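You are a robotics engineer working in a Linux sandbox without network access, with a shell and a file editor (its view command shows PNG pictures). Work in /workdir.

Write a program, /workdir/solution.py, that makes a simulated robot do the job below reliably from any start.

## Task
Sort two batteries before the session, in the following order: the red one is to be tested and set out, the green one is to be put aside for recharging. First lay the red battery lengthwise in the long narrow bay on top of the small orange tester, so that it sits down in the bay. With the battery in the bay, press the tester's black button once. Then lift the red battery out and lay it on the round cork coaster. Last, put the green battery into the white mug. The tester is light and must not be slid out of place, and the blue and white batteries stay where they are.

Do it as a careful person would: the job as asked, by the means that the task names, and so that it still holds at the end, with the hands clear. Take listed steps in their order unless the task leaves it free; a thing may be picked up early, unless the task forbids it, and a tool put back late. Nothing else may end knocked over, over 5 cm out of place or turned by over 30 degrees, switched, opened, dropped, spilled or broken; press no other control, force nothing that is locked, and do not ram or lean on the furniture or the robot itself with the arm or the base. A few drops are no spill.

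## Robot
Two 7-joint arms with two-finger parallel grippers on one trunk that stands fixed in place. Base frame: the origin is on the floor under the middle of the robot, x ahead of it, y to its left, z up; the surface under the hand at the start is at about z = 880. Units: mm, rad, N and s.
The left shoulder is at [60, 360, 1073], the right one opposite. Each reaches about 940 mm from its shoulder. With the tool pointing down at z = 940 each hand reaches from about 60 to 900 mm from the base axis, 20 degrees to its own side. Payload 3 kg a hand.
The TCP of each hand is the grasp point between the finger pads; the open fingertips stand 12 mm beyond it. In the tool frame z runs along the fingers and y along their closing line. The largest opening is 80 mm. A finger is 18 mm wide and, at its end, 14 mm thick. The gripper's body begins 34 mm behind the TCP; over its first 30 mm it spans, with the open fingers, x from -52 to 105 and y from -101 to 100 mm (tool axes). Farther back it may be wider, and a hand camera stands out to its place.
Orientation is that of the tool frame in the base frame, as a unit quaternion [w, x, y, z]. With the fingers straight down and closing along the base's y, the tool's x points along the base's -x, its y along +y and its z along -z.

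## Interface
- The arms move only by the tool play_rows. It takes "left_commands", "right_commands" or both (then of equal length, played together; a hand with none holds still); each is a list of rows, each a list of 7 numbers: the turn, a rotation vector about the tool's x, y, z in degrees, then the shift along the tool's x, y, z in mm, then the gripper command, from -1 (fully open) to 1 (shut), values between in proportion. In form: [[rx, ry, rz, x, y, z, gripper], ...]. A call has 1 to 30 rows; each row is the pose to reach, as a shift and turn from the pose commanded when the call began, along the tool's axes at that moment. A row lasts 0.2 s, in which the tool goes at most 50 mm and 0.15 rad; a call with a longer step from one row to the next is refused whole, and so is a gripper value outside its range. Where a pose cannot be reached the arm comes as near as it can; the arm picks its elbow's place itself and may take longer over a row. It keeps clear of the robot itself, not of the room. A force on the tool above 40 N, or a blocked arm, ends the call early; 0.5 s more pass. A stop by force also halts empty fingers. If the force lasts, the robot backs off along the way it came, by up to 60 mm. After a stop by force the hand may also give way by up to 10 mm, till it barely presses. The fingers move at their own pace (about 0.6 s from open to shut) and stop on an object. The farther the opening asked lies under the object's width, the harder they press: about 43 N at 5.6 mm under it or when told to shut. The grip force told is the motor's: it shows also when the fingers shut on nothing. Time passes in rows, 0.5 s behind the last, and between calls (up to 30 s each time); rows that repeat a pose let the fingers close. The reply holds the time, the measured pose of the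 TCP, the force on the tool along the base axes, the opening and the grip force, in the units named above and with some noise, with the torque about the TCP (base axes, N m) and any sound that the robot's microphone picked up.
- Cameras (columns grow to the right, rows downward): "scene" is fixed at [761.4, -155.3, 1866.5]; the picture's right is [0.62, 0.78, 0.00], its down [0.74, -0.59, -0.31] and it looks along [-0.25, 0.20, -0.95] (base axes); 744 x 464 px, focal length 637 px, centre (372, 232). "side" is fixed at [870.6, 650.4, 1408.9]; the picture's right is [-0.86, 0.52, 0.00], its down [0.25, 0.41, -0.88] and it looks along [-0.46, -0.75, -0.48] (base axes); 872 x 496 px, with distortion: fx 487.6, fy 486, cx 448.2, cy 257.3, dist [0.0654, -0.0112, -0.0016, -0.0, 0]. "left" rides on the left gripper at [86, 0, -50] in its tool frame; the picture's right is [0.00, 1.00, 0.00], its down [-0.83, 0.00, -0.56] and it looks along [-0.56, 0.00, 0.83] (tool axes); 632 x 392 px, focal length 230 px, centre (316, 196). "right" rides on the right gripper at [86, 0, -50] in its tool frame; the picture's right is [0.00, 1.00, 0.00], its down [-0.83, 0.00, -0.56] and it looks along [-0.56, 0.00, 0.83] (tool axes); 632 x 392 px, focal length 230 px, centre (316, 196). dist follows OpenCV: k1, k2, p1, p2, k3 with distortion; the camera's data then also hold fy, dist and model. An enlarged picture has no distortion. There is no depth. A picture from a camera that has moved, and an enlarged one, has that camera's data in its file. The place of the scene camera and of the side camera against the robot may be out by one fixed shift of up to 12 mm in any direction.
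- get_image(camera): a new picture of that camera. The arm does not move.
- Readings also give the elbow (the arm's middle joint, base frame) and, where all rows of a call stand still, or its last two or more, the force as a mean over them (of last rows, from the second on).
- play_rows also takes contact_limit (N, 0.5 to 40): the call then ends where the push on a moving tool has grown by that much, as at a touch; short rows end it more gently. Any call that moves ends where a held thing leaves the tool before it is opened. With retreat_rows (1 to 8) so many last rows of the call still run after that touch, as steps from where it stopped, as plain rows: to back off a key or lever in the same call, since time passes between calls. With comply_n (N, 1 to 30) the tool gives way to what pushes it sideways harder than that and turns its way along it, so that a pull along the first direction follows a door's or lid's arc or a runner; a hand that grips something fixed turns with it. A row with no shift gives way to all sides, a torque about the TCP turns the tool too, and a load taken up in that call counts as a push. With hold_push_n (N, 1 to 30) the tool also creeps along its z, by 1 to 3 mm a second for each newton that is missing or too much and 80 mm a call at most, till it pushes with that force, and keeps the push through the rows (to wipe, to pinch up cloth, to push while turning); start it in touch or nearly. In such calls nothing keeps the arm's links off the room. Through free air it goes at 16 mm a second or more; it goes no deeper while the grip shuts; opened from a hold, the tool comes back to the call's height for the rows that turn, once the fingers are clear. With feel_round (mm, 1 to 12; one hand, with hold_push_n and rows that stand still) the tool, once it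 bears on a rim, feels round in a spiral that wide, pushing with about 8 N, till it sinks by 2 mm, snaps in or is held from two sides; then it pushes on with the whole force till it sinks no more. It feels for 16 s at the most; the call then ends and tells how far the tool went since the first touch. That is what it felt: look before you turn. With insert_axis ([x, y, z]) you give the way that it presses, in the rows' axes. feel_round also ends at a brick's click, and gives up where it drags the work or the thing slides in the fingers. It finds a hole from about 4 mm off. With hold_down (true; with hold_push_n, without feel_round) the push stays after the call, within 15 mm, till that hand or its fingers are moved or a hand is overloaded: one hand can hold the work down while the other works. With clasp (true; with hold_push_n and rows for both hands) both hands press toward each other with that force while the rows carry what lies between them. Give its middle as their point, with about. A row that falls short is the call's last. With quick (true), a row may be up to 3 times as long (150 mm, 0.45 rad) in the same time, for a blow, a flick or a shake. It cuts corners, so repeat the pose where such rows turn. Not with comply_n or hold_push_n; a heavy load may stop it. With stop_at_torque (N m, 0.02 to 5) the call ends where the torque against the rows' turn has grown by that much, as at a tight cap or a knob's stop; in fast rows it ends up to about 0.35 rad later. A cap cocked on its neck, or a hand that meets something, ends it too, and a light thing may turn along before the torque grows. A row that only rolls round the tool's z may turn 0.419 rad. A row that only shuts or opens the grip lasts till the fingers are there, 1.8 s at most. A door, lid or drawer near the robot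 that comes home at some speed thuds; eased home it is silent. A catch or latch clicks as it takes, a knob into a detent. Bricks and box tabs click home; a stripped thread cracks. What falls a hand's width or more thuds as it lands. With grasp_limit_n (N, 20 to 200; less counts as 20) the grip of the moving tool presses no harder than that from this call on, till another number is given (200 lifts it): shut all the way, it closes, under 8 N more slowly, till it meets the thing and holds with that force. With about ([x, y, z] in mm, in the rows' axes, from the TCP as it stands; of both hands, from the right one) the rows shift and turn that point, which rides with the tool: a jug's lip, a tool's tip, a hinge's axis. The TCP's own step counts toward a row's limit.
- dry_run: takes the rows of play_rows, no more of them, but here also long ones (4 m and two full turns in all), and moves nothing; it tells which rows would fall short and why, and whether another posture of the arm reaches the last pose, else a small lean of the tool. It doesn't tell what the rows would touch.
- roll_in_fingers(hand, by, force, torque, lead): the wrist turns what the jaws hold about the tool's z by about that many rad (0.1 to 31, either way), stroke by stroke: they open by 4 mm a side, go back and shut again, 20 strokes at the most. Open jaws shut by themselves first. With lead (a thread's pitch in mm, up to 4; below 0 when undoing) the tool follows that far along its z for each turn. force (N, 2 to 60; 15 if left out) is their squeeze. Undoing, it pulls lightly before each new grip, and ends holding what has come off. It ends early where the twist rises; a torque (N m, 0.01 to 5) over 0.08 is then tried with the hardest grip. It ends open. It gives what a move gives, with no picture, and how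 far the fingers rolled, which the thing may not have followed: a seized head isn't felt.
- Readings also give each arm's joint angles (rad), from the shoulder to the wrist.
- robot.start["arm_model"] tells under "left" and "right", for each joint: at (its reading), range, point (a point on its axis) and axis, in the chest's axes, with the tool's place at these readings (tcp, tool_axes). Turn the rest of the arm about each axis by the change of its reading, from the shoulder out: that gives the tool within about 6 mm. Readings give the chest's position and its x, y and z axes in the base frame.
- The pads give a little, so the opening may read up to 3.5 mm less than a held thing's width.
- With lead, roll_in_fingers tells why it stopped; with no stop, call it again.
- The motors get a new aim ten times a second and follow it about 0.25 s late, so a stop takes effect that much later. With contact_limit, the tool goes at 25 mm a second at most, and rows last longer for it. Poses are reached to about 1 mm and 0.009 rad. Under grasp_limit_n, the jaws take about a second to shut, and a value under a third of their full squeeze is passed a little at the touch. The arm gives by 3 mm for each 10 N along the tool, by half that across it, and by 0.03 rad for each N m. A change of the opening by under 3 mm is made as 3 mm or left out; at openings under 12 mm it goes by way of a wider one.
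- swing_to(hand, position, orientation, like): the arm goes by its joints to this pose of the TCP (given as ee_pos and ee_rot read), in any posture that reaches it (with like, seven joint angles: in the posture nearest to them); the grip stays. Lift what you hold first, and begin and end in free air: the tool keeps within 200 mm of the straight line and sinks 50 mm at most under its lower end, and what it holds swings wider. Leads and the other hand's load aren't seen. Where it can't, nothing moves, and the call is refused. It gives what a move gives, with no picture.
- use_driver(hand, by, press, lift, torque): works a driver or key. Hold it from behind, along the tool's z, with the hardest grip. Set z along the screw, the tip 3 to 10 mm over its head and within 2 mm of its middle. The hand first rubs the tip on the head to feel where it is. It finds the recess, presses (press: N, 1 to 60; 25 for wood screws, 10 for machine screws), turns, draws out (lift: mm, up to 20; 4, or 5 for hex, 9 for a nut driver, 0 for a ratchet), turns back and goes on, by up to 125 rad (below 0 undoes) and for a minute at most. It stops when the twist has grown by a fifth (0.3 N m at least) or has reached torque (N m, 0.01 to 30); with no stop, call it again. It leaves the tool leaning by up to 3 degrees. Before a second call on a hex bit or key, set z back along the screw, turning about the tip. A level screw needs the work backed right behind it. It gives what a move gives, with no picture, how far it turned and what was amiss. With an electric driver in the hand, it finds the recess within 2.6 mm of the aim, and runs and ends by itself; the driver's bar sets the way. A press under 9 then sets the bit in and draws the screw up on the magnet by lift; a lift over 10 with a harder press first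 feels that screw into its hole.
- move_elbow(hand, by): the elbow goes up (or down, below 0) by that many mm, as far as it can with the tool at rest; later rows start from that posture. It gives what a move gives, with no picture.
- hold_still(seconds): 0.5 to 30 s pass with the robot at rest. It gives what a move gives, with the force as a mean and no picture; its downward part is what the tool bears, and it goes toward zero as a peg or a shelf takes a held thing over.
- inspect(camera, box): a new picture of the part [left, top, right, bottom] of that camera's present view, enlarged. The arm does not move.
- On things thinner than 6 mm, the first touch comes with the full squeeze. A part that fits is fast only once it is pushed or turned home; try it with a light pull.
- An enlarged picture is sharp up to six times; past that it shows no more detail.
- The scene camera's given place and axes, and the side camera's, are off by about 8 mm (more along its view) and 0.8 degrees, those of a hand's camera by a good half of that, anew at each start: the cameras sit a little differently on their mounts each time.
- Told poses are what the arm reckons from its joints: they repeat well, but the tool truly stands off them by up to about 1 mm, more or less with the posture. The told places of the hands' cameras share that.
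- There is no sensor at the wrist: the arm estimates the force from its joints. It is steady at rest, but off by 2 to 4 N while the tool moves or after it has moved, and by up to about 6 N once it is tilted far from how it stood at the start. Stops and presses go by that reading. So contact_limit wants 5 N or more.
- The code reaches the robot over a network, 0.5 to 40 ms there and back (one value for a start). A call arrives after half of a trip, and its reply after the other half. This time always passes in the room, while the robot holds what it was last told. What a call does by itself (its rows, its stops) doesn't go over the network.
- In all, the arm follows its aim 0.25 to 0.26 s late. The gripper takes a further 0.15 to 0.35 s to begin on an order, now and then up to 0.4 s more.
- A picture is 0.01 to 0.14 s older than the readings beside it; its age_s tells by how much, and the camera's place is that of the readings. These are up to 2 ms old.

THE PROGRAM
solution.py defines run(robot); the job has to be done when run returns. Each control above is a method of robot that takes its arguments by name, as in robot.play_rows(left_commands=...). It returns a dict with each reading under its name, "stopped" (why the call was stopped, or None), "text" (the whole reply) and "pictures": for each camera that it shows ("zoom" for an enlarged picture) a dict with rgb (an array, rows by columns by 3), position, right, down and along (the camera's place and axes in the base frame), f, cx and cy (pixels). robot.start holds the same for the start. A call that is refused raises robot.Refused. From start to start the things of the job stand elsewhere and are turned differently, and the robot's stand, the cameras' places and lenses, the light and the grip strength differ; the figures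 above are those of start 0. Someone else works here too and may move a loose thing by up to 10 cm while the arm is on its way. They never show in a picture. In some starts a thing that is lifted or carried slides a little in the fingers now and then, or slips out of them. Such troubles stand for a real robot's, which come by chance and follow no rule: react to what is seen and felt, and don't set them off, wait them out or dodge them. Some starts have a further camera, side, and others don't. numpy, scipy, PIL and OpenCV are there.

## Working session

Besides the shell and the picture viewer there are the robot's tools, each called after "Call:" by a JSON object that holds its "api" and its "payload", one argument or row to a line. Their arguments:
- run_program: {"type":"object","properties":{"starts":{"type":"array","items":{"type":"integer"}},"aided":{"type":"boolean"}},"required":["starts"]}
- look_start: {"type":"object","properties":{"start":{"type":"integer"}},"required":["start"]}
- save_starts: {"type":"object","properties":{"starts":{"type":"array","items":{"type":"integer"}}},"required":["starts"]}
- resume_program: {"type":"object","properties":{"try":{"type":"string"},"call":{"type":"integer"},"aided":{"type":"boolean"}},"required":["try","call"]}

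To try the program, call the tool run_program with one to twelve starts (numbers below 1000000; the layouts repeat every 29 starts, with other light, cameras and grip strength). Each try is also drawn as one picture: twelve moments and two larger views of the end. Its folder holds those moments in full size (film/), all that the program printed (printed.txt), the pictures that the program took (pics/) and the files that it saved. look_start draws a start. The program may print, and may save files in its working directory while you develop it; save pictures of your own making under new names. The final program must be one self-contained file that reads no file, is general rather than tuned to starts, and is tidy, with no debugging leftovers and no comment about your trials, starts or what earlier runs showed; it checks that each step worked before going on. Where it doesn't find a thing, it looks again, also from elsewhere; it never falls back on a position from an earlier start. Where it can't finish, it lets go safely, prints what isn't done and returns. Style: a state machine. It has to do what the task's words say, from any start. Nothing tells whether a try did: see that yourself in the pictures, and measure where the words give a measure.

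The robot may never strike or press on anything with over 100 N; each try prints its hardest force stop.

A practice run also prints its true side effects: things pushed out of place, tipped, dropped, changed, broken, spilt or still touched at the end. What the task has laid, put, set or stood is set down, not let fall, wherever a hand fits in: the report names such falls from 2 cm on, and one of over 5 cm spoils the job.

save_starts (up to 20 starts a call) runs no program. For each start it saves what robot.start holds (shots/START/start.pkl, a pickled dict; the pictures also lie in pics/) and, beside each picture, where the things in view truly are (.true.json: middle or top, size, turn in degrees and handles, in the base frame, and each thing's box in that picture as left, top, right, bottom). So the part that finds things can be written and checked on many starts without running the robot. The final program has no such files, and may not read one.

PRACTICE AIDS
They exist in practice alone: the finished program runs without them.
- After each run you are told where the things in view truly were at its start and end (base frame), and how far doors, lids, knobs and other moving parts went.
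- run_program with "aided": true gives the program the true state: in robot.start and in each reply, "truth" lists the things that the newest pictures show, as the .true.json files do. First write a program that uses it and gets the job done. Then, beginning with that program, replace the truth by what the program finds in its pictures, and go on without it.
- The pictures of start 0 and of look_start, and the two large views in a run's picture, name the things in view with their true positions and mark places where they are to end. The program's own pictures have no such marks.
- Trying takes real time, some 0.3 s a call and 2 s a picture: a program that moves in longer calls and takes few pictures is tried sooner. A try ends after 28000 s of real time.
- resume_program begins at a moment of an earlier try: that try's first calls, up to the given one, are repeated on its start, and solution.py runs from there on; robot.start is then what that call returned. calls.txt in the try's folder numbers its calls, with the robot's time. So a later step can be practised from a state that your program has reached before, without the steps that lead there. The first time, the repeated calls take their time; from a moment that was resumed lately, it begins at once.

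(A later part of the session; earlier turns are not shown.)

View /workdir/dev/m_a.png

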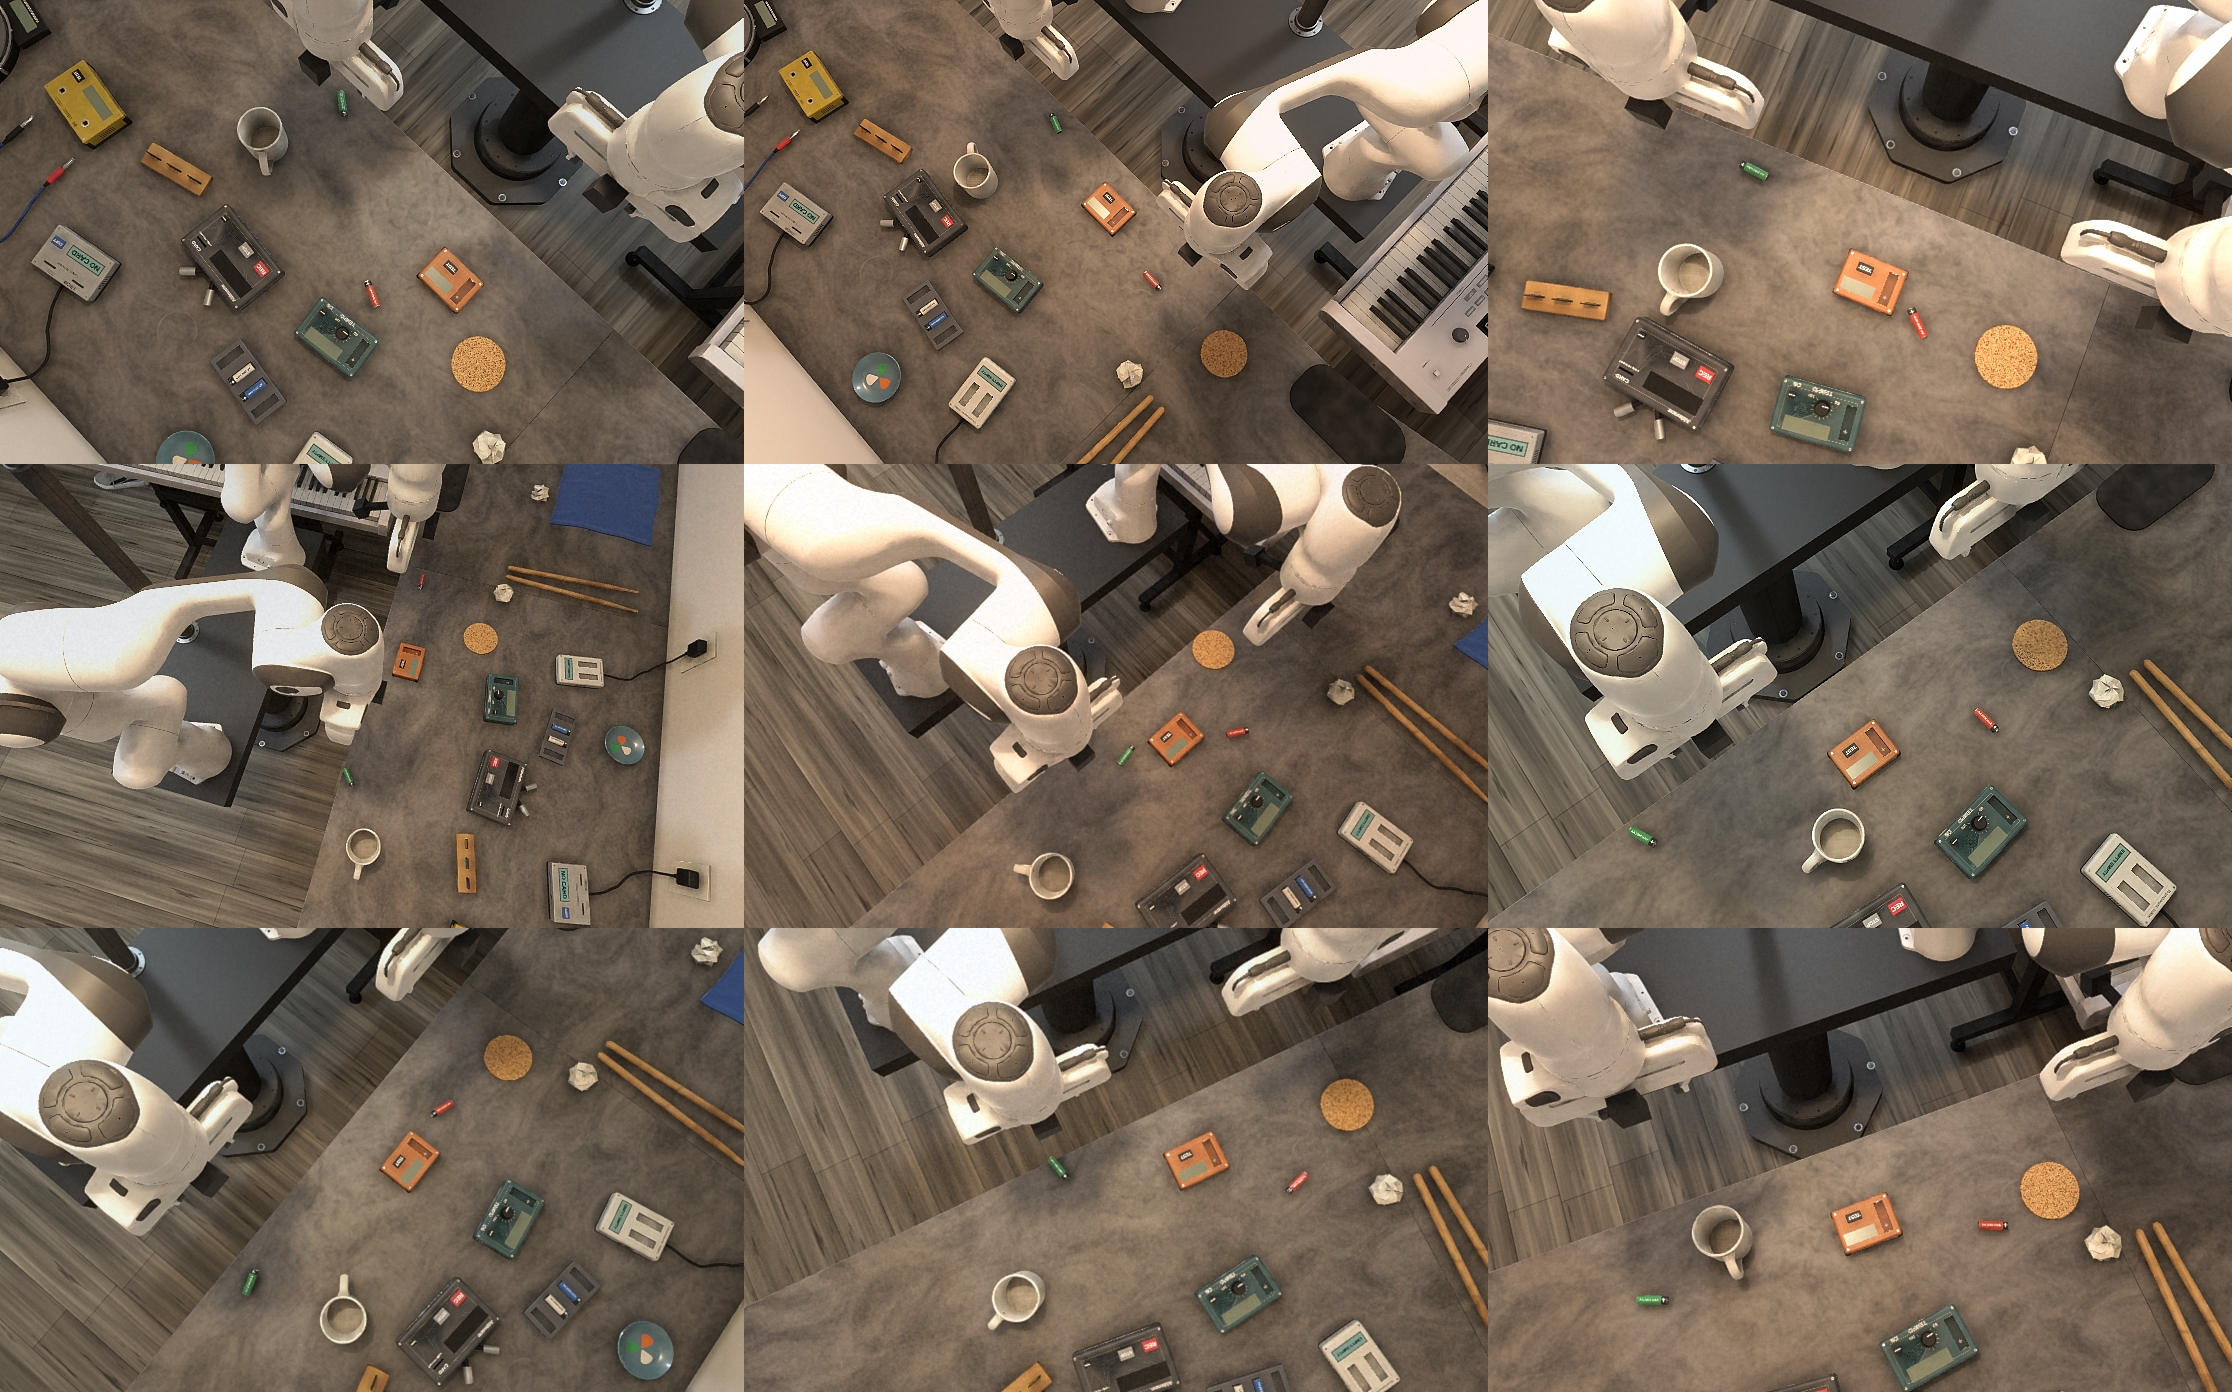

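View /workdir/dev/m_b.png

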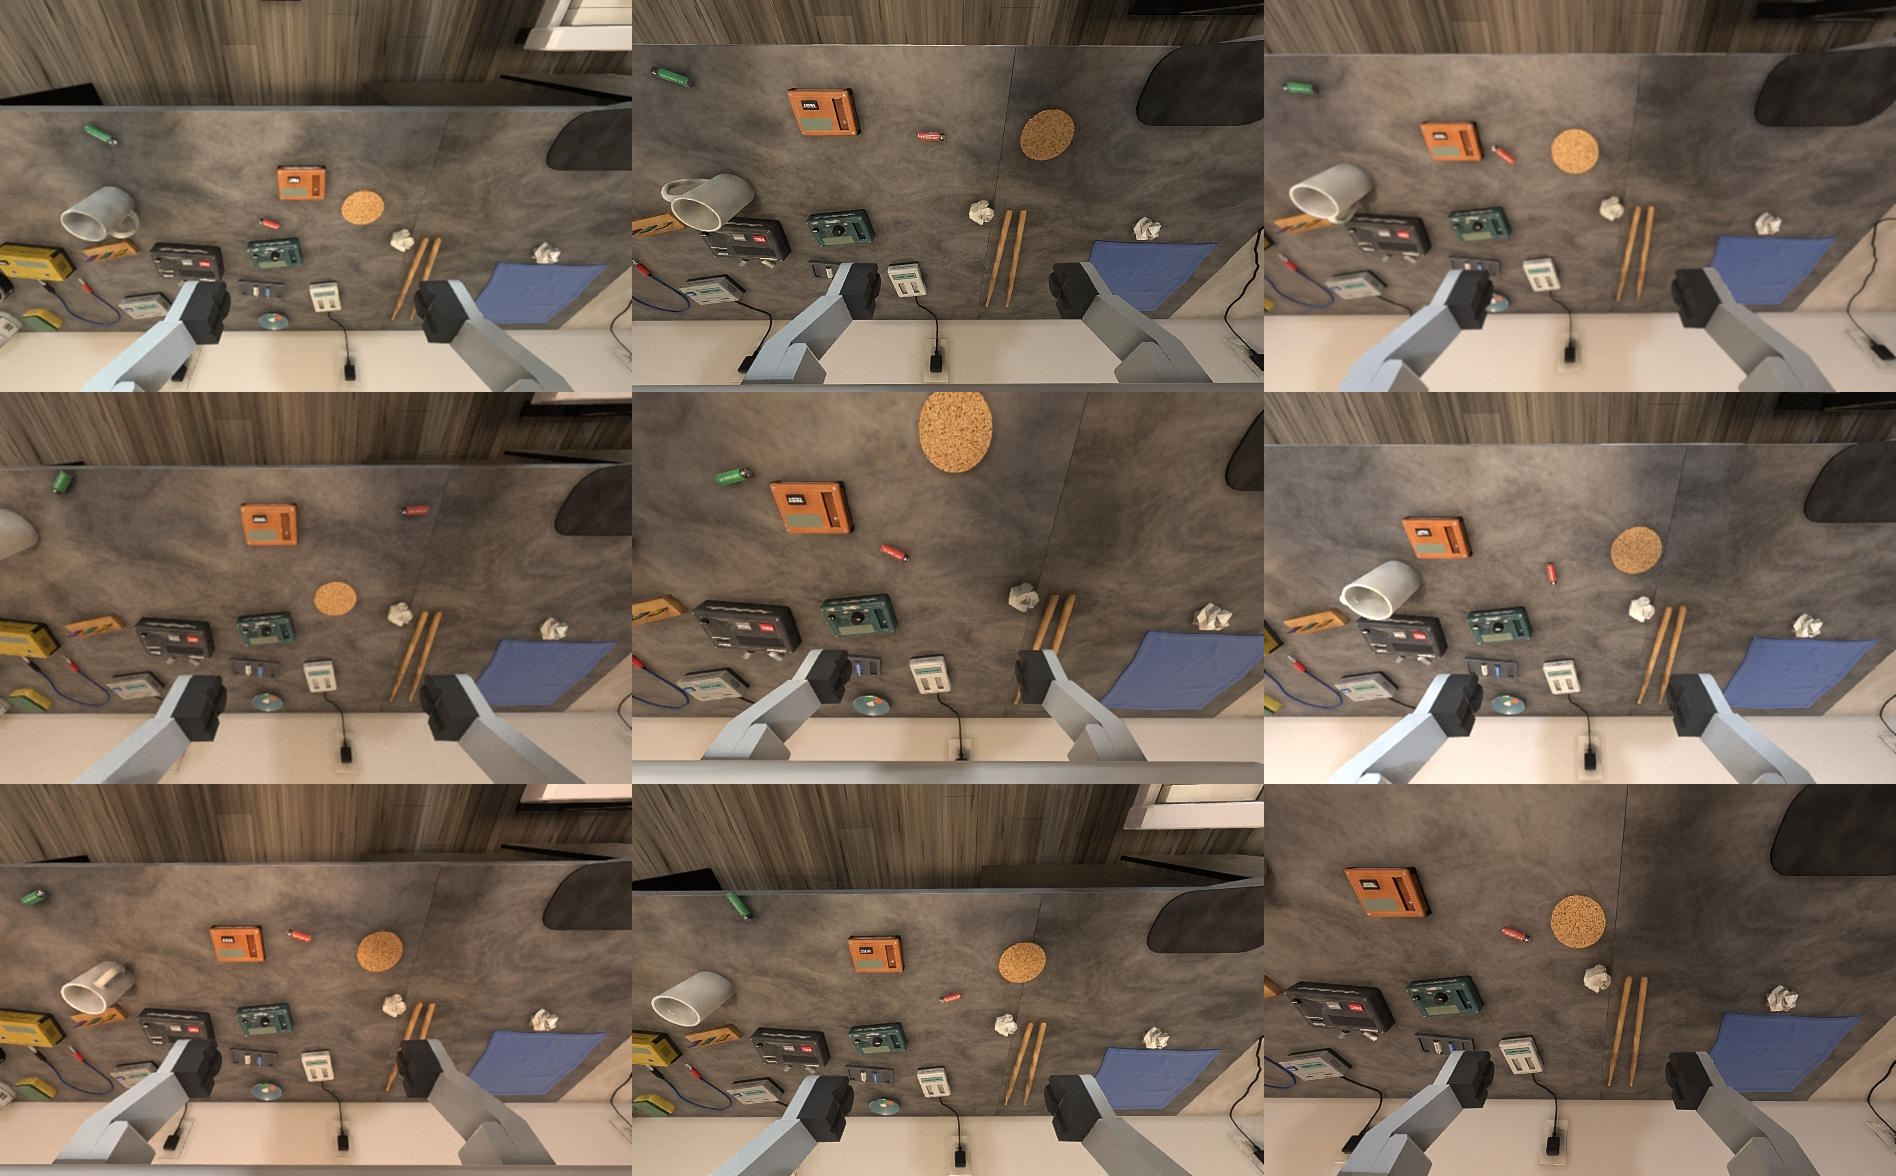

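```bash
cd /workdir; cat > dev/base.py <<'E'
import numpy as np, pickle, cv2
from scipy.spatial.transform import Rotation as Rot
def quat2R(q): return Rot.from_quat([q[1],q[2],q[3],q[0]]).as_matrix()
DOWN=np.diag([-1.,1.,-1.])
def down(yaw): return Rot.from_euler('z',yaw).as_matrix()@DOWN
class H:
    def __init__(s,robot):
        s.r=robot; s.last=robot.start; s.g={'left':-1,'right':-1}; s.log=[]
    def pose(s,h): return np.array(s.last[h+'_ee_pos']),quat2R(s.last[h+'_ee_rot'])
    def keep(s,tag,rep):
        if 'left_ee_pos' in rep: s.last=rep
        s.log.append((tag,rep)); return rep
    def move(s,h,p,R=None,g=None,step=40,hold=0,tag='move',**kw):
        p0,R0=s.pose(h)
        if R is None: R=R0
        if g is not None: s.g[h]=g
        d=R0.T@(np.array(p)-p0); w=Rot.from_matrix(R0.T@R).as_rotvec()
        n=int(max(1,np.ceil(np.linalg.norm(d)/step),np.ceil(np.linalg.norm(w)/0.13)))
        rows=[[*np.degrees(w*k/n),*(d*k/n),s.g[h]] for k in range(1,n+1)]
        rows+= [rows[-1]]*hold
        rows=[[float(x) for x in r] for r in rows]
        rep=s.keep(tag,s.r.play_rows(**{h+'_commands':rows},**kw))
        p1,R1=s.pose(h)
        print(tag,h,'t',rep['time_s'],'err',np.round(p1-p,1),np.round(Rot.from_matrix(R1@R.T).as_rotvec(),4),'F',rep[h+'_contact_force'],'w',rep[h+'_width'],rep[h+'_grip_force'],rep['stopped'],list(rep.get('pictures',{})))
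        return rep
    def pic(s,c,tag='pic'): return s.keep(tag,s.r.get_image(camera=c))
    def zoom(s,c,box,tag='zoom'): return s.keep(tag,s.r.inspect(camera=c,box=[int(b) for b in box]))
    def save(s): pickle.dump(s.log,open('log.pkl','wb'))
def proj(c,P):
    d=np.array(P)-c['position']; z=d@c['along']
    return np.array([c['cx']+c['f']*(d@c['right'])/z,c['cy']+c['f']*(d@c['down'])/z]).T
def truth(robot,name):
    return [t for t in robot.start['truth'] if t['name']==name]
def grip(w): return 1-w/40
E
cat > dev/e1.py <<'E'
def run(robot):
    h=H(robot)
    print(robot.start['truth'])
    bay=np.array(truth(robot,"battery tester's bay")[0]['top'])
    red=max(truth(robot,'rechargeable battery'),key=lambda t:t['centre'][1])
    mug=np.array(truth(robot,'mug')[0]['centre'])
    try:
        h.move('right',[450,-400,1200],down(0))
        h.move('left',bay+[0,-30,120],down(0))
        r=h.pic('left'); print(r['text']); print({k:v for k,v in r.items() if k not in('pictures','text')})
        c=r['pictures']['left']; u=proj(c,bay+[0,-30,0])
        r=h.zoom('left',[u[0]-100,u[1]-70,u[0]+100,u[1]+70]); print(r['text']); print({k:(v if k!='rgb' else v.shape) for k,v in r['pictures']['zoom'].items()})
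        h.move('left',bay+[0,0,50],down(0),g=grip(30),hold=3)
        r=h.pic('left'); c=r['pictures']['left']; u=proj(c,bay)
        h.zoom('left',[u[0]-80,u[1]-70,u[0]+80,u[1]+70])
        h.zoom('left',[216,240,416,392])
        h.move('left',bay+[0,0,50],down(0),g=1,hold=4)
        h.zoom('left',[216,240,416,392])
        c=h.pic('side')['pictures']['side']; u=proj(c,bay+[0,0,50])
        h.zoom('side',[u[0]-100,u[1]-90,u[0]+100,u[1]+60])
        h.move('left',bay+[0,0,120],down(0),g=-1)
        P=np.array(red['centre']); yaw=np.radians(red['yaw']-90); yaw=(yaw+np.pi/2)%np.pi-np.pi/2
        h.move('left',P+[0,0,120],down(yaw))
        h.move('left',P+[0,0,60],down(yaw))
        r=h.pic('left'); c=r['pictures']['left']; u=proj(c,P)
        h.zoom('left',[u[0]-60,u[1]-50,u[0]+60,u[1]+50])
        c=h.pic('side')['pictures']['side']; u=proj(c,P+[0,0,80])
        h.zoom('side',[u[0]-130,u[1]-100,u[0]+130,u[1]+100])
        h.move('left',P+[0,0,200],down(0))
        h.move('right',mug+[60,-15,170],down(0))
        r=h.pic('right'); c=r['pictures']['right']; u=proj(c,mug+[0,-15,40])
        h.zoom('right',[u[0]-110,max(0,u[1]-80),u[0]+110,u[1]+80])
        r=robot.dry_run(left_commands=[[0,0,0,-100,0,0,-1],[0,0,0,-300,0,100,-1]]); print({k:v for k,v in r.items()})
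        r=robot.hold_still(seconds=1); print(r['text'])
    finally: h.save()
E
cat dev/base.py dev/e1.py > solution.py
```

```text
(no output)
```

Call:
{"api": "run_program", "payload": {
  "starts": [0],
  "aided": true
}}

```text
start 0: the program ran to its end; ended at 20 s after 25 calls; force stops 0; side effects: none; picture: runs/003_start0/film.png
truly, at the start (base frame, mm): rechargeable battery middle [734.0, 198.0, 887.0], turned 93.0 degrees; battery tester's bay top [680.0, -43.0, 896.0], turned -90.0 degrees; battery test button middle [664.0, -89.0, 906.0], slid to -0.0 (shut 0.0, open 2.0); coaster middle [634.0, 214.0, 883.0], turned 177.0 degrees; rechargeable battery middle [571.0, -71.0, 887.0], turned 141.0 degrees; mug middle [578.0, -248.0, 927.0], turned 74.0 degrees; battery tester middle [680.0, -73.0, 892.0], turned -90.0 degrees
truly, at the end (base frame, mm): rechargeable battery middle [734.0, 198.0, 887.0], turned 93.0 degrees; battery tester's bay top [680.0, -43.0, 896.0], turned -90.0 degrees; battery test button middle [664.0, -89.0, 906.0], slid to -0.0 (shut 0.0, open 2.0); coaster middle [634.0, 214.0, 883.0], turned 177.0 degrees; rechargeable battery middle [571.0, -71.0, 887.0], turned 141.0 degrees; mug middle [578.0, -248.0, 927.0], turned 74.0 degrees; tempo knob middle [888.0, 43.0, 917.0], turned to -0.0 degrees (shut 0.0, open 270.0); crumpled lyric sheet middle [849.0, 370.0, 902.0], turned 0.0 degrees; battery tester middle [680.0, -73.0, 892.0], turned -90.0 degrees; metronome middle [900.0, 40.0, 895.0], turned -83.0 degrees; recorder power switch middle [890.0, -256.0, 923.0], slid to 0.0 (shut 0.0, open 12.0); metronome switch middle [886.0, -8.0, 915.0], slid to 0.0 (shut 0.0, open 12.0); memory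 card middle [879.0, -356.0, 902.0], turned -76.0 degrees; recorder's grey button middle [903.0, -187.0, 920.0], slid to -0.0 (shut 0.0, open 2.0); recorder's red button middle [908.0, -142.0, 920.0], slid to -0.0 (shut 0.0, open 2.0); memory card middle [890.0, -400.0, 902.0], turned -76.0 degrees
truly, parts that move: battery test button slides from 0 (shut) to 2 (open) mm: -0 at the start, -0 to -0 on the way, -0 at the end; metronome switch slides from 0 (shut) to 12 (open) mm: 0 at the start, 0 to 0 on the way, 0 at the end; recorder's red button slides from 0 (shut) to 2 (open) mm: -0 at the start, -0 to -0 on the way, -0 at the end; tempo knob turns from 0 (shut) to 270 (open) degrees: -0 at the start, -0 to -0 on the way, -0 at the end; recorder's grey button slides from 0 (shut) to 2 (open) mm: -0 at the start, -0 to -0 on the way, -0 at the end; recorder power switch slides from 0 (shut) to 12 (open) mm: 0 at the start, 0 to 0 on the way, 0 at the end
.0]}, {'name': 'mug', 'centre': [578.0, -248.0, 927.0], 'size': [116.0, 78.0, 95.0], 'yaw': 74.0, 'tilt': 0, 'foot_top_z': [880.0, 975.0], 'handles': [[593.0, -196.0, 935.0]]}, {'name': 'tempo knob', 'centre': [888.0, 43.0, 917.0], 'handles': [[888.0, 43.0, 919.0]], 'moves': 'turns', 'axis': [0.0, 0.0, -1.0], 'pivot': [888.0, 43.0, 910.0], 'now': -0.0, 'shut_open': [0.0, 270.0]}, {'name': 'crumpled lyric sheet', 'centre': [849.0, 370.0, 902.0], 'size': [59.0, 57.0, 45.0], 'yaw': 0.0, 'tilt': 0, 'foot_top_z': [880.0, 925.0]}, {'name': 'battery tester', 'centre': [680.0, -73.0, 892.0], 'size': [100.0, 75.0, 24.0], 'yaw': -90.0, 'tilt': 0, 'foot_top_z': [880.0, 904.0]}, {'name': 'metronome', 'centre': [900.0, 40.0, 895.0], 'size': [135.0, 85.0, 30.0], 'yaw': -83.0, 'tilt': 0, 'foot_top_z': [880.0, 910.0]}, {'name':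 'recorder power switch', 'centre': [890.0, -256.0, 923.0], 'moves': 'slides', 'axis': [0.99, -0.1, 0.0], 'now': 0.0, 'shut_open': [0.0, 12.0]}, {'name': 'metronome switch', 'centre': [886.0, -8.0, 915.0], 'moves': 'slides', 'axis': [0.99, 0.12, 0.0], 'now': 0.0, 'shut_open': [0.0, 12.0]}, {'name': 'memory card', 'centre': [879.0, -356.0, 902.0], 'size': [24.0, 2.0, 32.0], 'yaw': -76.0, 'tilt': 0, 'foot_top_z': [886.0, 918.0]}, {'name': "recorder's grey button", 'centre': [903.0, -187.0, 920.0], 'moves': 'slides', 'axis': [0.0, 0.0, -1.0], 'now': -0.0, 'shut_open': [0.0, 2.0]}, {'name': "recorder's red button", 'centre': [908.0, -142.0, 920.0], 'moves': 'slides', 'axis': [0.0, 0.0, -1.0], 'now': -0.0, 'shut_open': [0.0, 2.0]}, {'name': 'memory card', 'centre': [890.0, -400.0, 902.0], 'size': [24.0, 2.0, 32.0], 'yaw': -76.0, 'tilt': 0, 'foot_top_z': [886.0, 918.0]}], 'pictures': {}}
time_s: 19.9
left_ee_pos: [733.8, 197.4, 1087.4]
left_ee_rot: [0.002, 0.001, 1.0, 0.001]
left_contact_force: [-0.9, 0.1, -0.6]
left_mean force: [-0.93, -0.04, -0.64]
left_wrist_torque: [0.18, -0.12, 0.03]
left_width: 79.4
left_grip_force: 0.1
left_joint angles: [0.117, 0.459, 0.155, 1.396, -0.075, 1.29, 0.276]
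left_elbow: [270.0, 321.9, 1320.1]
right_ee_pos: [637.4, -264.9, 1098.0]
right_ee_rot: [0.0, 0.0, 1.0, 0.0]
right_contact_force: [1.1, 1.9, -0.4]
right_mean force: [1.07, 1.85, -0.44]
right_wrist_torque: [-0.17, 0.33, -0.01]
right_width: 79.9
right_grip_force: 0.0
right_joint angles: [0.155, 0.093, 0.009, 1.881, 0.0, 1.166, 0.164]
right_elbow: [170.0, -341.9, 1379.9]
chest position: [-0.0, 0.1, 1073.0]
chest axes: [[1.0, 0.0, 0.0], [0.0, 1.0, 0.0], [0.0, 0.0, 1.0]]
```

```bash
cd /workdir; ls runs/003_start0 runs/003_start0/pics; cut -c1-700 runs/003_start0/printed.txt | grep -v "^left_\|^right_\|^chest"; cat runs/003_start0/calls.txt | cut -c1-200
```

```text
runs/003_start0:
calls.txt
film
film.png
log.pkl
pics
printed.txt
solution.py

runs/003_start0/pics:
000_left.json
000_left.png
000_right.json
000_right.png
000_scene.json
000_scene.png
000_side.json
000_side.png
004_left.json
004_left.png
005_zoom.json
005_zoom.png
007_left.json
007_left.png
008_zoom.json
008_zoom.png
009_zoom.json
009_zoom.png
011_zoom.json
011_zoom.png
012_side.json
012_side.png
013_zoom.json
013_zoom.png
018_left.json
018_left.png
019_zoom.json
019_zoom.png
020_side.json
020_side.png
021_zoom.json
021_zoom.png
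025_right.json
025_right.png
026_zoom.json
026_zoom.png
[{'name': 'rechargeable battery', 'centre': [734.0, 198.0, 887.0], 'size': [14.0, 50.0, 14.0], 'yaw': 93.0, 'tilt': 0, 'foot_top_z': [880.0, 894.0]}, {'name': "battery tester's bay", 'top': [680.0, -43.0, 896.0], 'size': [16.0, 53.0], 'yaw': -90.0}, {'name': 'battery test button', 'centre': [664.0, -89.0, 906.0], 'moves': 'slides', 'axis': [0.0, 0.0, -1.0], 'now': -0.0, 'shut_open': [0.0, 2.0]}, {'name': 'coaster', 'centre': [634.0, 214.0, 883.0], 'size': [100.0, 100.0, 6.0], 'yaw': 177.0, 'tilt': 0, 'foot_top_z': [880.0, 886.0]}, {'name': 'rechargeable battery', 'centre': [571.0, -71.0, 887.0], 'size': [14.0, 50.0, 14.0], 'yaw': 141.0, 'tilt': 0, 'foot_top_z': [880.0, 894.0]}, {'name': 'mug
move right t 1.8 err [-0.2  0.  -0.2] [ 0.002 -0.002  0.002] F [1.6, 0.5, -0.2] w 79.9 0.1 None []
move left t 5.2 err [0.  0.4 0.7] [0.002 0.    0.   ] F [0.4, 0.2, 0.0] w 79.9 0.1 None []
taken
{'stopped': None, 'taken': '', 'truth': [{'name': 'rechargeable battery', 'centre': [734.0, 198.0, 887.0], 'size': [14.0, 50.0, 14.0], 'yaw': 93.0, 'tilt': 0, 'foot_top_z': [880.0, 894.0]}, {'name': "battery tester's bay", 'top': [680.0, -43.0, 896.0], 'size': [16.0, 53.0], 'yaw': -90.0}, {'name': 'battery test button', 'centre': [664.0, -89.0, 906.0], 'moves': 'slides', 'axis': [0.0, 0.0, -1.0], 'now': -0.0, 'shut_open': [0.0, 2.0]}, {'name': 'coaster', 'centre': [634.0, 214.0, 883.0], 'size': [100.0, 100.0, 6.0], 'yaw': 177.0, 'tilt': 0, 'foot_top_z': [880.0, 886.0]}, {'name': 'rechargeable battery', 'centre': [571.0, -71.0, 887.0], 'size': [14.0, 50.0, 14.0], 'yaw': 141.0, 'tilt': 0, 'foo
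2.80 times; it has an f, cx and cy of its own
{'position': array([ 593.4,  -72.4, 1066.6]), 'right': array([ 1.e-04,  1.e+00, -4.e-04]), 'down': array([8.267e-01, 2.000e-04, 5.627e-01]), 'along': array([ 5.627e-01, -4.000e-04, -8.267e-01]), 'f': 643.4, 'cx': 318.8, 'cy': 280.0, 'age_s': 0.04, 'rgb': (392, 632, 3)}
move left t 7.5 err [-0.8 -1.3 -0.3] [0.002 0.002 0.   ] F [1.1, -0.9, -0.2] w 30.1 0.1 None []
move left t 9.1 err [ 0.2  0.3 -0.3] [-0.004 -0.006  0.   ] F [0.4, -0.9, -0.1] w 0.0 33.2 None []
move left t 10.0 err [ 0.7 -0.1 -0.4] [ 0.     0.006 -0.002] F [-0.3, -1.2, -1.2] w 79.4 0.0 None []
move left t 12.7 err [-0.9 -1.4  0.1] [ 0.0021 -0.0039  0.0016] F [0.9, 0.7, 0.2] w 79.4 0.1 None []
move left t 14.3 err [0.1 1.4 0.1] [-0.0061  0.0038  0.0016] F [1.5, -1.3, -0.9] w 79.4 0.0 None []
move left t 15.7 err [-0.4 -0.6 -0.1] [ 0.002 -0.004 -0.002] F [0.6, 0.2, -0.5] w 79.4 0.0 None []
move right t 18.3 err [-0.5 -2.   1.1] [0. 0. 0.] F [1.1, 2.0, -0.5] w 79.9 0.1 None []
{'stopped': None, 'text': 'left hand would fall short: row 1, 2 (row 1: the arm is stretched; short by 19.0 mm and 0.0 rad; no clear posture reaches the last pose from here)', 'left hand would fall short': 'row 1, 2 (row 1: the arm is stretched; short by 19.0 mm and 0.0 rad; no clear posture reaches the last pose from here)', 'truth': [{'name': 'rechargeable battery', 'centre': [734.0, 198.0, 887.0], 'size': [14.0, 50.0, 14.0], 'yaw': 93.0, 'tilt': 0, 'foot_top_z': [880.0, 894.0]}, {'name': "battery tester's bay", 'top': [680.0, -43.0, 896.0], 'size': [16.0, 53.0], 'yaw': -90.0}, {'name': 'battery test button', 'centre': [664.0, -89.0, 906.0], 'moves': 'slides', 'axis': [0.0, 0.0, -1.0], 'no
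time_s: 19.9
1 1.8 s play_rows
2 5.2 s play_rows
3 5.2 s get_image
4 5.2 s inspect
5 7.5 s play_rows
6 7.5 s get_image
7 7.5 s inspect
8 7.5 s inspect
9 9.1 s play_rows
10 9.1 s inspect
11 9.1 s get_image
12 9.1 s inspect
13 10.0 s play_rows
14 12.7 s play_rows
15 14.3 s play_rows
16 14.3 s get_image
17 14.3 s inspect
18 14.3 s get_image
19 14.4 s inspect
20 15.7 s play_rows
21 18.3 s play_rows
22 18.3 s get_image
23 18.3 s inspect
24 18.4 s dry_run
25 19.9 s hold_still
```

```bash
cd /workdir; cat > dev/mont.py <<'E'
import sys
from PIL import Image, ImageDraw
out=sys.argv[1]; n=int(sys.argv[2]); fs=sys.argv[3:]
ims=[Image.open(f).convert('RGB') for f in fs]
w=max(i.size[0] for i in ims); h=max(i.size[1] for i in ims)
M=Image.new('RGB',(w*n,h*((len(ims)+n-1)//n)))
for i,im in enumerate(ims):
    M.paste(im,((i%n)*w,(i//n)*h)); ImageDraw.Draw(M).text(((i%n)*w+3,(i//n)*h+3),fs[i][-32:],fill=(255,255,0))
M.save(out)
E
P=runs/003_start0/pics; python3 dev/mont.py dev/m.png 3 $P/004_left.png $P/005_zoom.png $P/007_left.png $P/008_zoom.png $P/009_zoom.png $P/011_zoom.png $P/018_left.png $P/019_zoom.png $P/026_zoom.png;  python3 dev/mont.py dev/m2.png 2 $P/013_zoom.png $P/021_zoom.png
```

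```text
(no output)
```

View /workdir/dev/m.png

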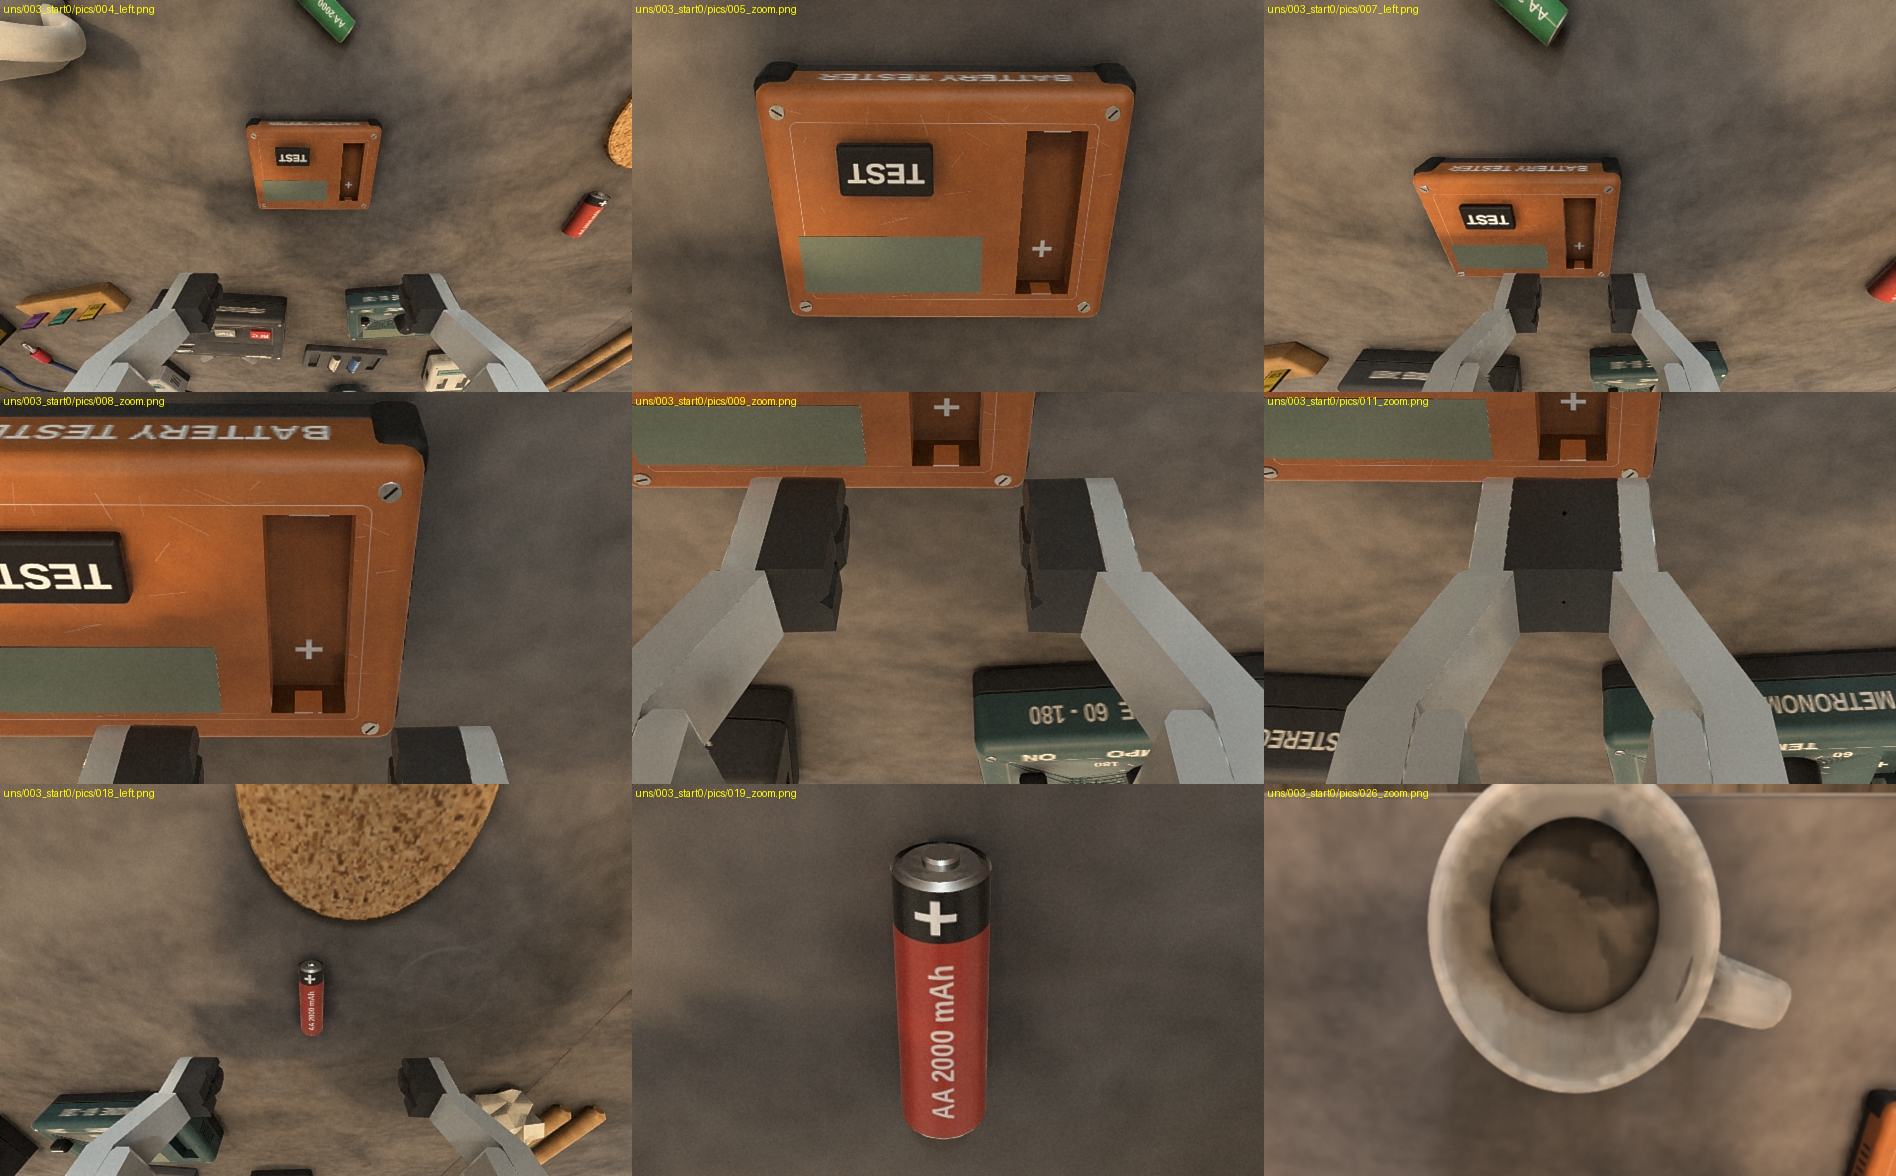

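View /workdir/dev/m2.png

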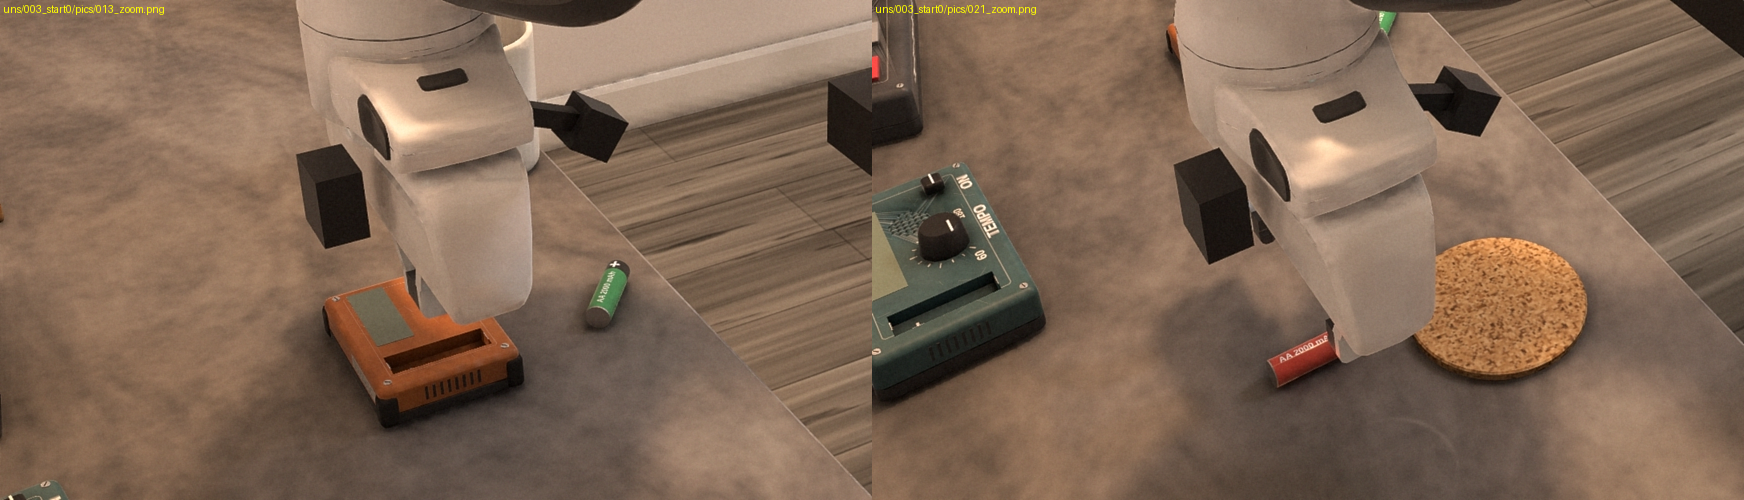

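```bash
cd /workdir; cat >> dev/base.py <<'E'
def fine(h,s,p,R,n=3,tol=0.3,**kw):
    for i in range(n):
        h.move(s,p,R,tag='fine',**kw)
        if np.linalg.norm(h.pose(s)[0]-p)<tol: break
def zoomat(h,cam,P,half,tag):
    c=h.pic(cam,tag+'_full')['pictures'][cam]; u=proj(c,P); H_,W_=c['rgb'].shape[:2]
    a=half; b=half*H_/W_
    x=np.clip(u[0],a,W_-a); y=np.clip(u[1],b,H_-b)
    r=h.zoom(cam,[x-a,y-b,x+a,y+b],tag)
    print('   ',tag,[(t['name'][-8:],t.get('centre'),t.get('yaw'),t.get('tilt'),t.get('now')) for t in h.log[-2][1].get('truth',[]) if 'batt' in t['name'] and 'centre' in t])
def wrap(a): return (a+np.pi/2)%np.pi-np.pi/2
E
cat > dev/e2.py <<'E'
def run(robot):
    h=H(robot)
    bay=np.array(truth(robot,"battery tester's bay")[0]['top'])
    btn=np.array(truth(robot,"battery test button")[0]['centre'])
    red=max(truth(robot,'rechargeable battery'),key=lambda t:t['centre'][1])
    green=min(truth(robot,'rechargeable battery'),key=lambda t:t['centre'][1])
    m=truth(robot,'mug')[0]; a=np.radians(m['yaw']); mug=np.array(m['centre'])-19*np.array([np.cos(a),np.sin(a),0])
    co=np.array(truth(robot,'coaster')[0]['centre'])
    L='left'
    try:
        h.move('right',[450,-400,1200],down(0))
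        P=np.array(red['centre']); R=down(wrap(np.radians(red['yaw']-90)))
        h.move(L,P+[0,0,60],R,g=grip(40))
        fine(h,L,P+[0,0,30],R)
        fine(h,L,P+[0,0,8],R,step=10)
        h.move(L,P+[0,0,8],R,g=1,hold=4,tag='grip')
        zoomat(h,L,P,130,'gripped')
        h.move(L,P+[0,0,60],R)
        zoomat(h,L,P+[0,0,52],130,'lifted')
        R=down(0)
        h.move(L,bay+[0,0,55],R)
        fine(h,L,bay+[0,0,30],R)
        zoomat(h,L,bay+[0,0,15],130,'hover')
        r=h.move(L,bay+[0,0,10],R,step=3,contact_limit=6,tag='insert'); print(r['text'])
        zoomat(h,L,bay+[0,0,15],130,'inserted')
        p,_=h.pose(L)
        h.move(L,p+[0,0,1.5],R)
        h.move(L,p+[0,0,1.5],R,g=grip(26),hold=3,tag='release')
        h.move(L,bay+[0,0,60],R)
        zoomat(h,L,bay,130,'seated')
        h.move(L,btn+[0,0,35],R,g=1,hold=3)
        fine(h,L,btn+[0,0,22],R)
        r=h.move(L,btn+[0,0,8],R,step=2,contact_limit=7,tag='press'); print(r['text'])
        zoomat(h,L,btn,130,'pressed')
        zoomat(h,'side',btn,80,'pressed_side')
        h.move(L,btn+[0,0,70],R)
        zoomat(h,L,btn,130,'after_press')
        h.move(L,bay+[0,0,50],R,g=grip(26),hold=2)
        fine(h,L,bay+[0,0,30],R)
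        r=h.move(L,bay+[0,0,15],R,step=2,contact_limit=5,tag='touch'); print(r['text'])
        p,_=h.pose(L)
        h.move(L,p+[0,0,1],R)
        h.move(L,p+[0,0,1],R,g=1,hold=5,tag='regrip')
        zoomat(h,L,bay,130,'regripped')
        h.move(L,bay+[0,0,50],R,step=10)
        zoomat(h,L,bay+[0,0,30],130,'out')
        h.keep('hold',robot.hold_still(seconds=5))
        zoomat(h,L,bay+[0,0,30],130,'out2')
        h.move(L,co+[0,0,60],R)
        zoomat(h,L,co+[0,0,40],130,'overco')
        r=h.move(L,co+[0,0,15],R,step=4,contact_limit=5,tag='lay')
        p,_=h.pose(L)
        h.move(L,p+[0,0,1],R,g=grip(30),hold=3,tag='release')
        h.move(L,co+[0,0,100],R)
        zoomat(h,L,co,130,'oncoaster')
        h.move(L,[500,350,1200],R)
        L='right'
        P=np.array(green['centre']); R=down(wrap(np.radians(green['yaw']-90)))
        h.move(L,P+[0,0,200],R,g=grip(40))
        fine(h,L,P+[0,0,30],R)
        zoomat(h,L,P,130,'green')
        fine(h,L,P+[0,0,9],R,step=10)
        h.move(L,P+[0,0,9],R,g=1,hold=4,tag='grip')
        h.move(L,P+[0,0,140],R)
        R=down(0)
        h.move(L,mug+[0,0,100],R)
        fine(h,L,mug+[0,0,75],R)
        zoomat(h,L,mug+[0,0,48],200,'overmug')
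        h.move(L,mug+[0,0,48+12-24],R,step=4,contact_limit=5,tag='inmug')
        zoomat(h,L,mug+[0,0,48],200,'inmug')
        zoomat(h,'side',mug+[0,0,60],75,'inmug_side')
        r=h.move(L,h.pose(L)[0],R,g=grip(19),hold=3,tag='release'); print(r['text'])
        h.move(L,mug+[0,0,110],R)
        h.move(L,mug+[70,0,150],R)
        zoomat(h,L,mug,120,'done')
    finally: h.save()
E
cat dev/base.py dev/e2.py > solution.py
```

```text
(no output)
```

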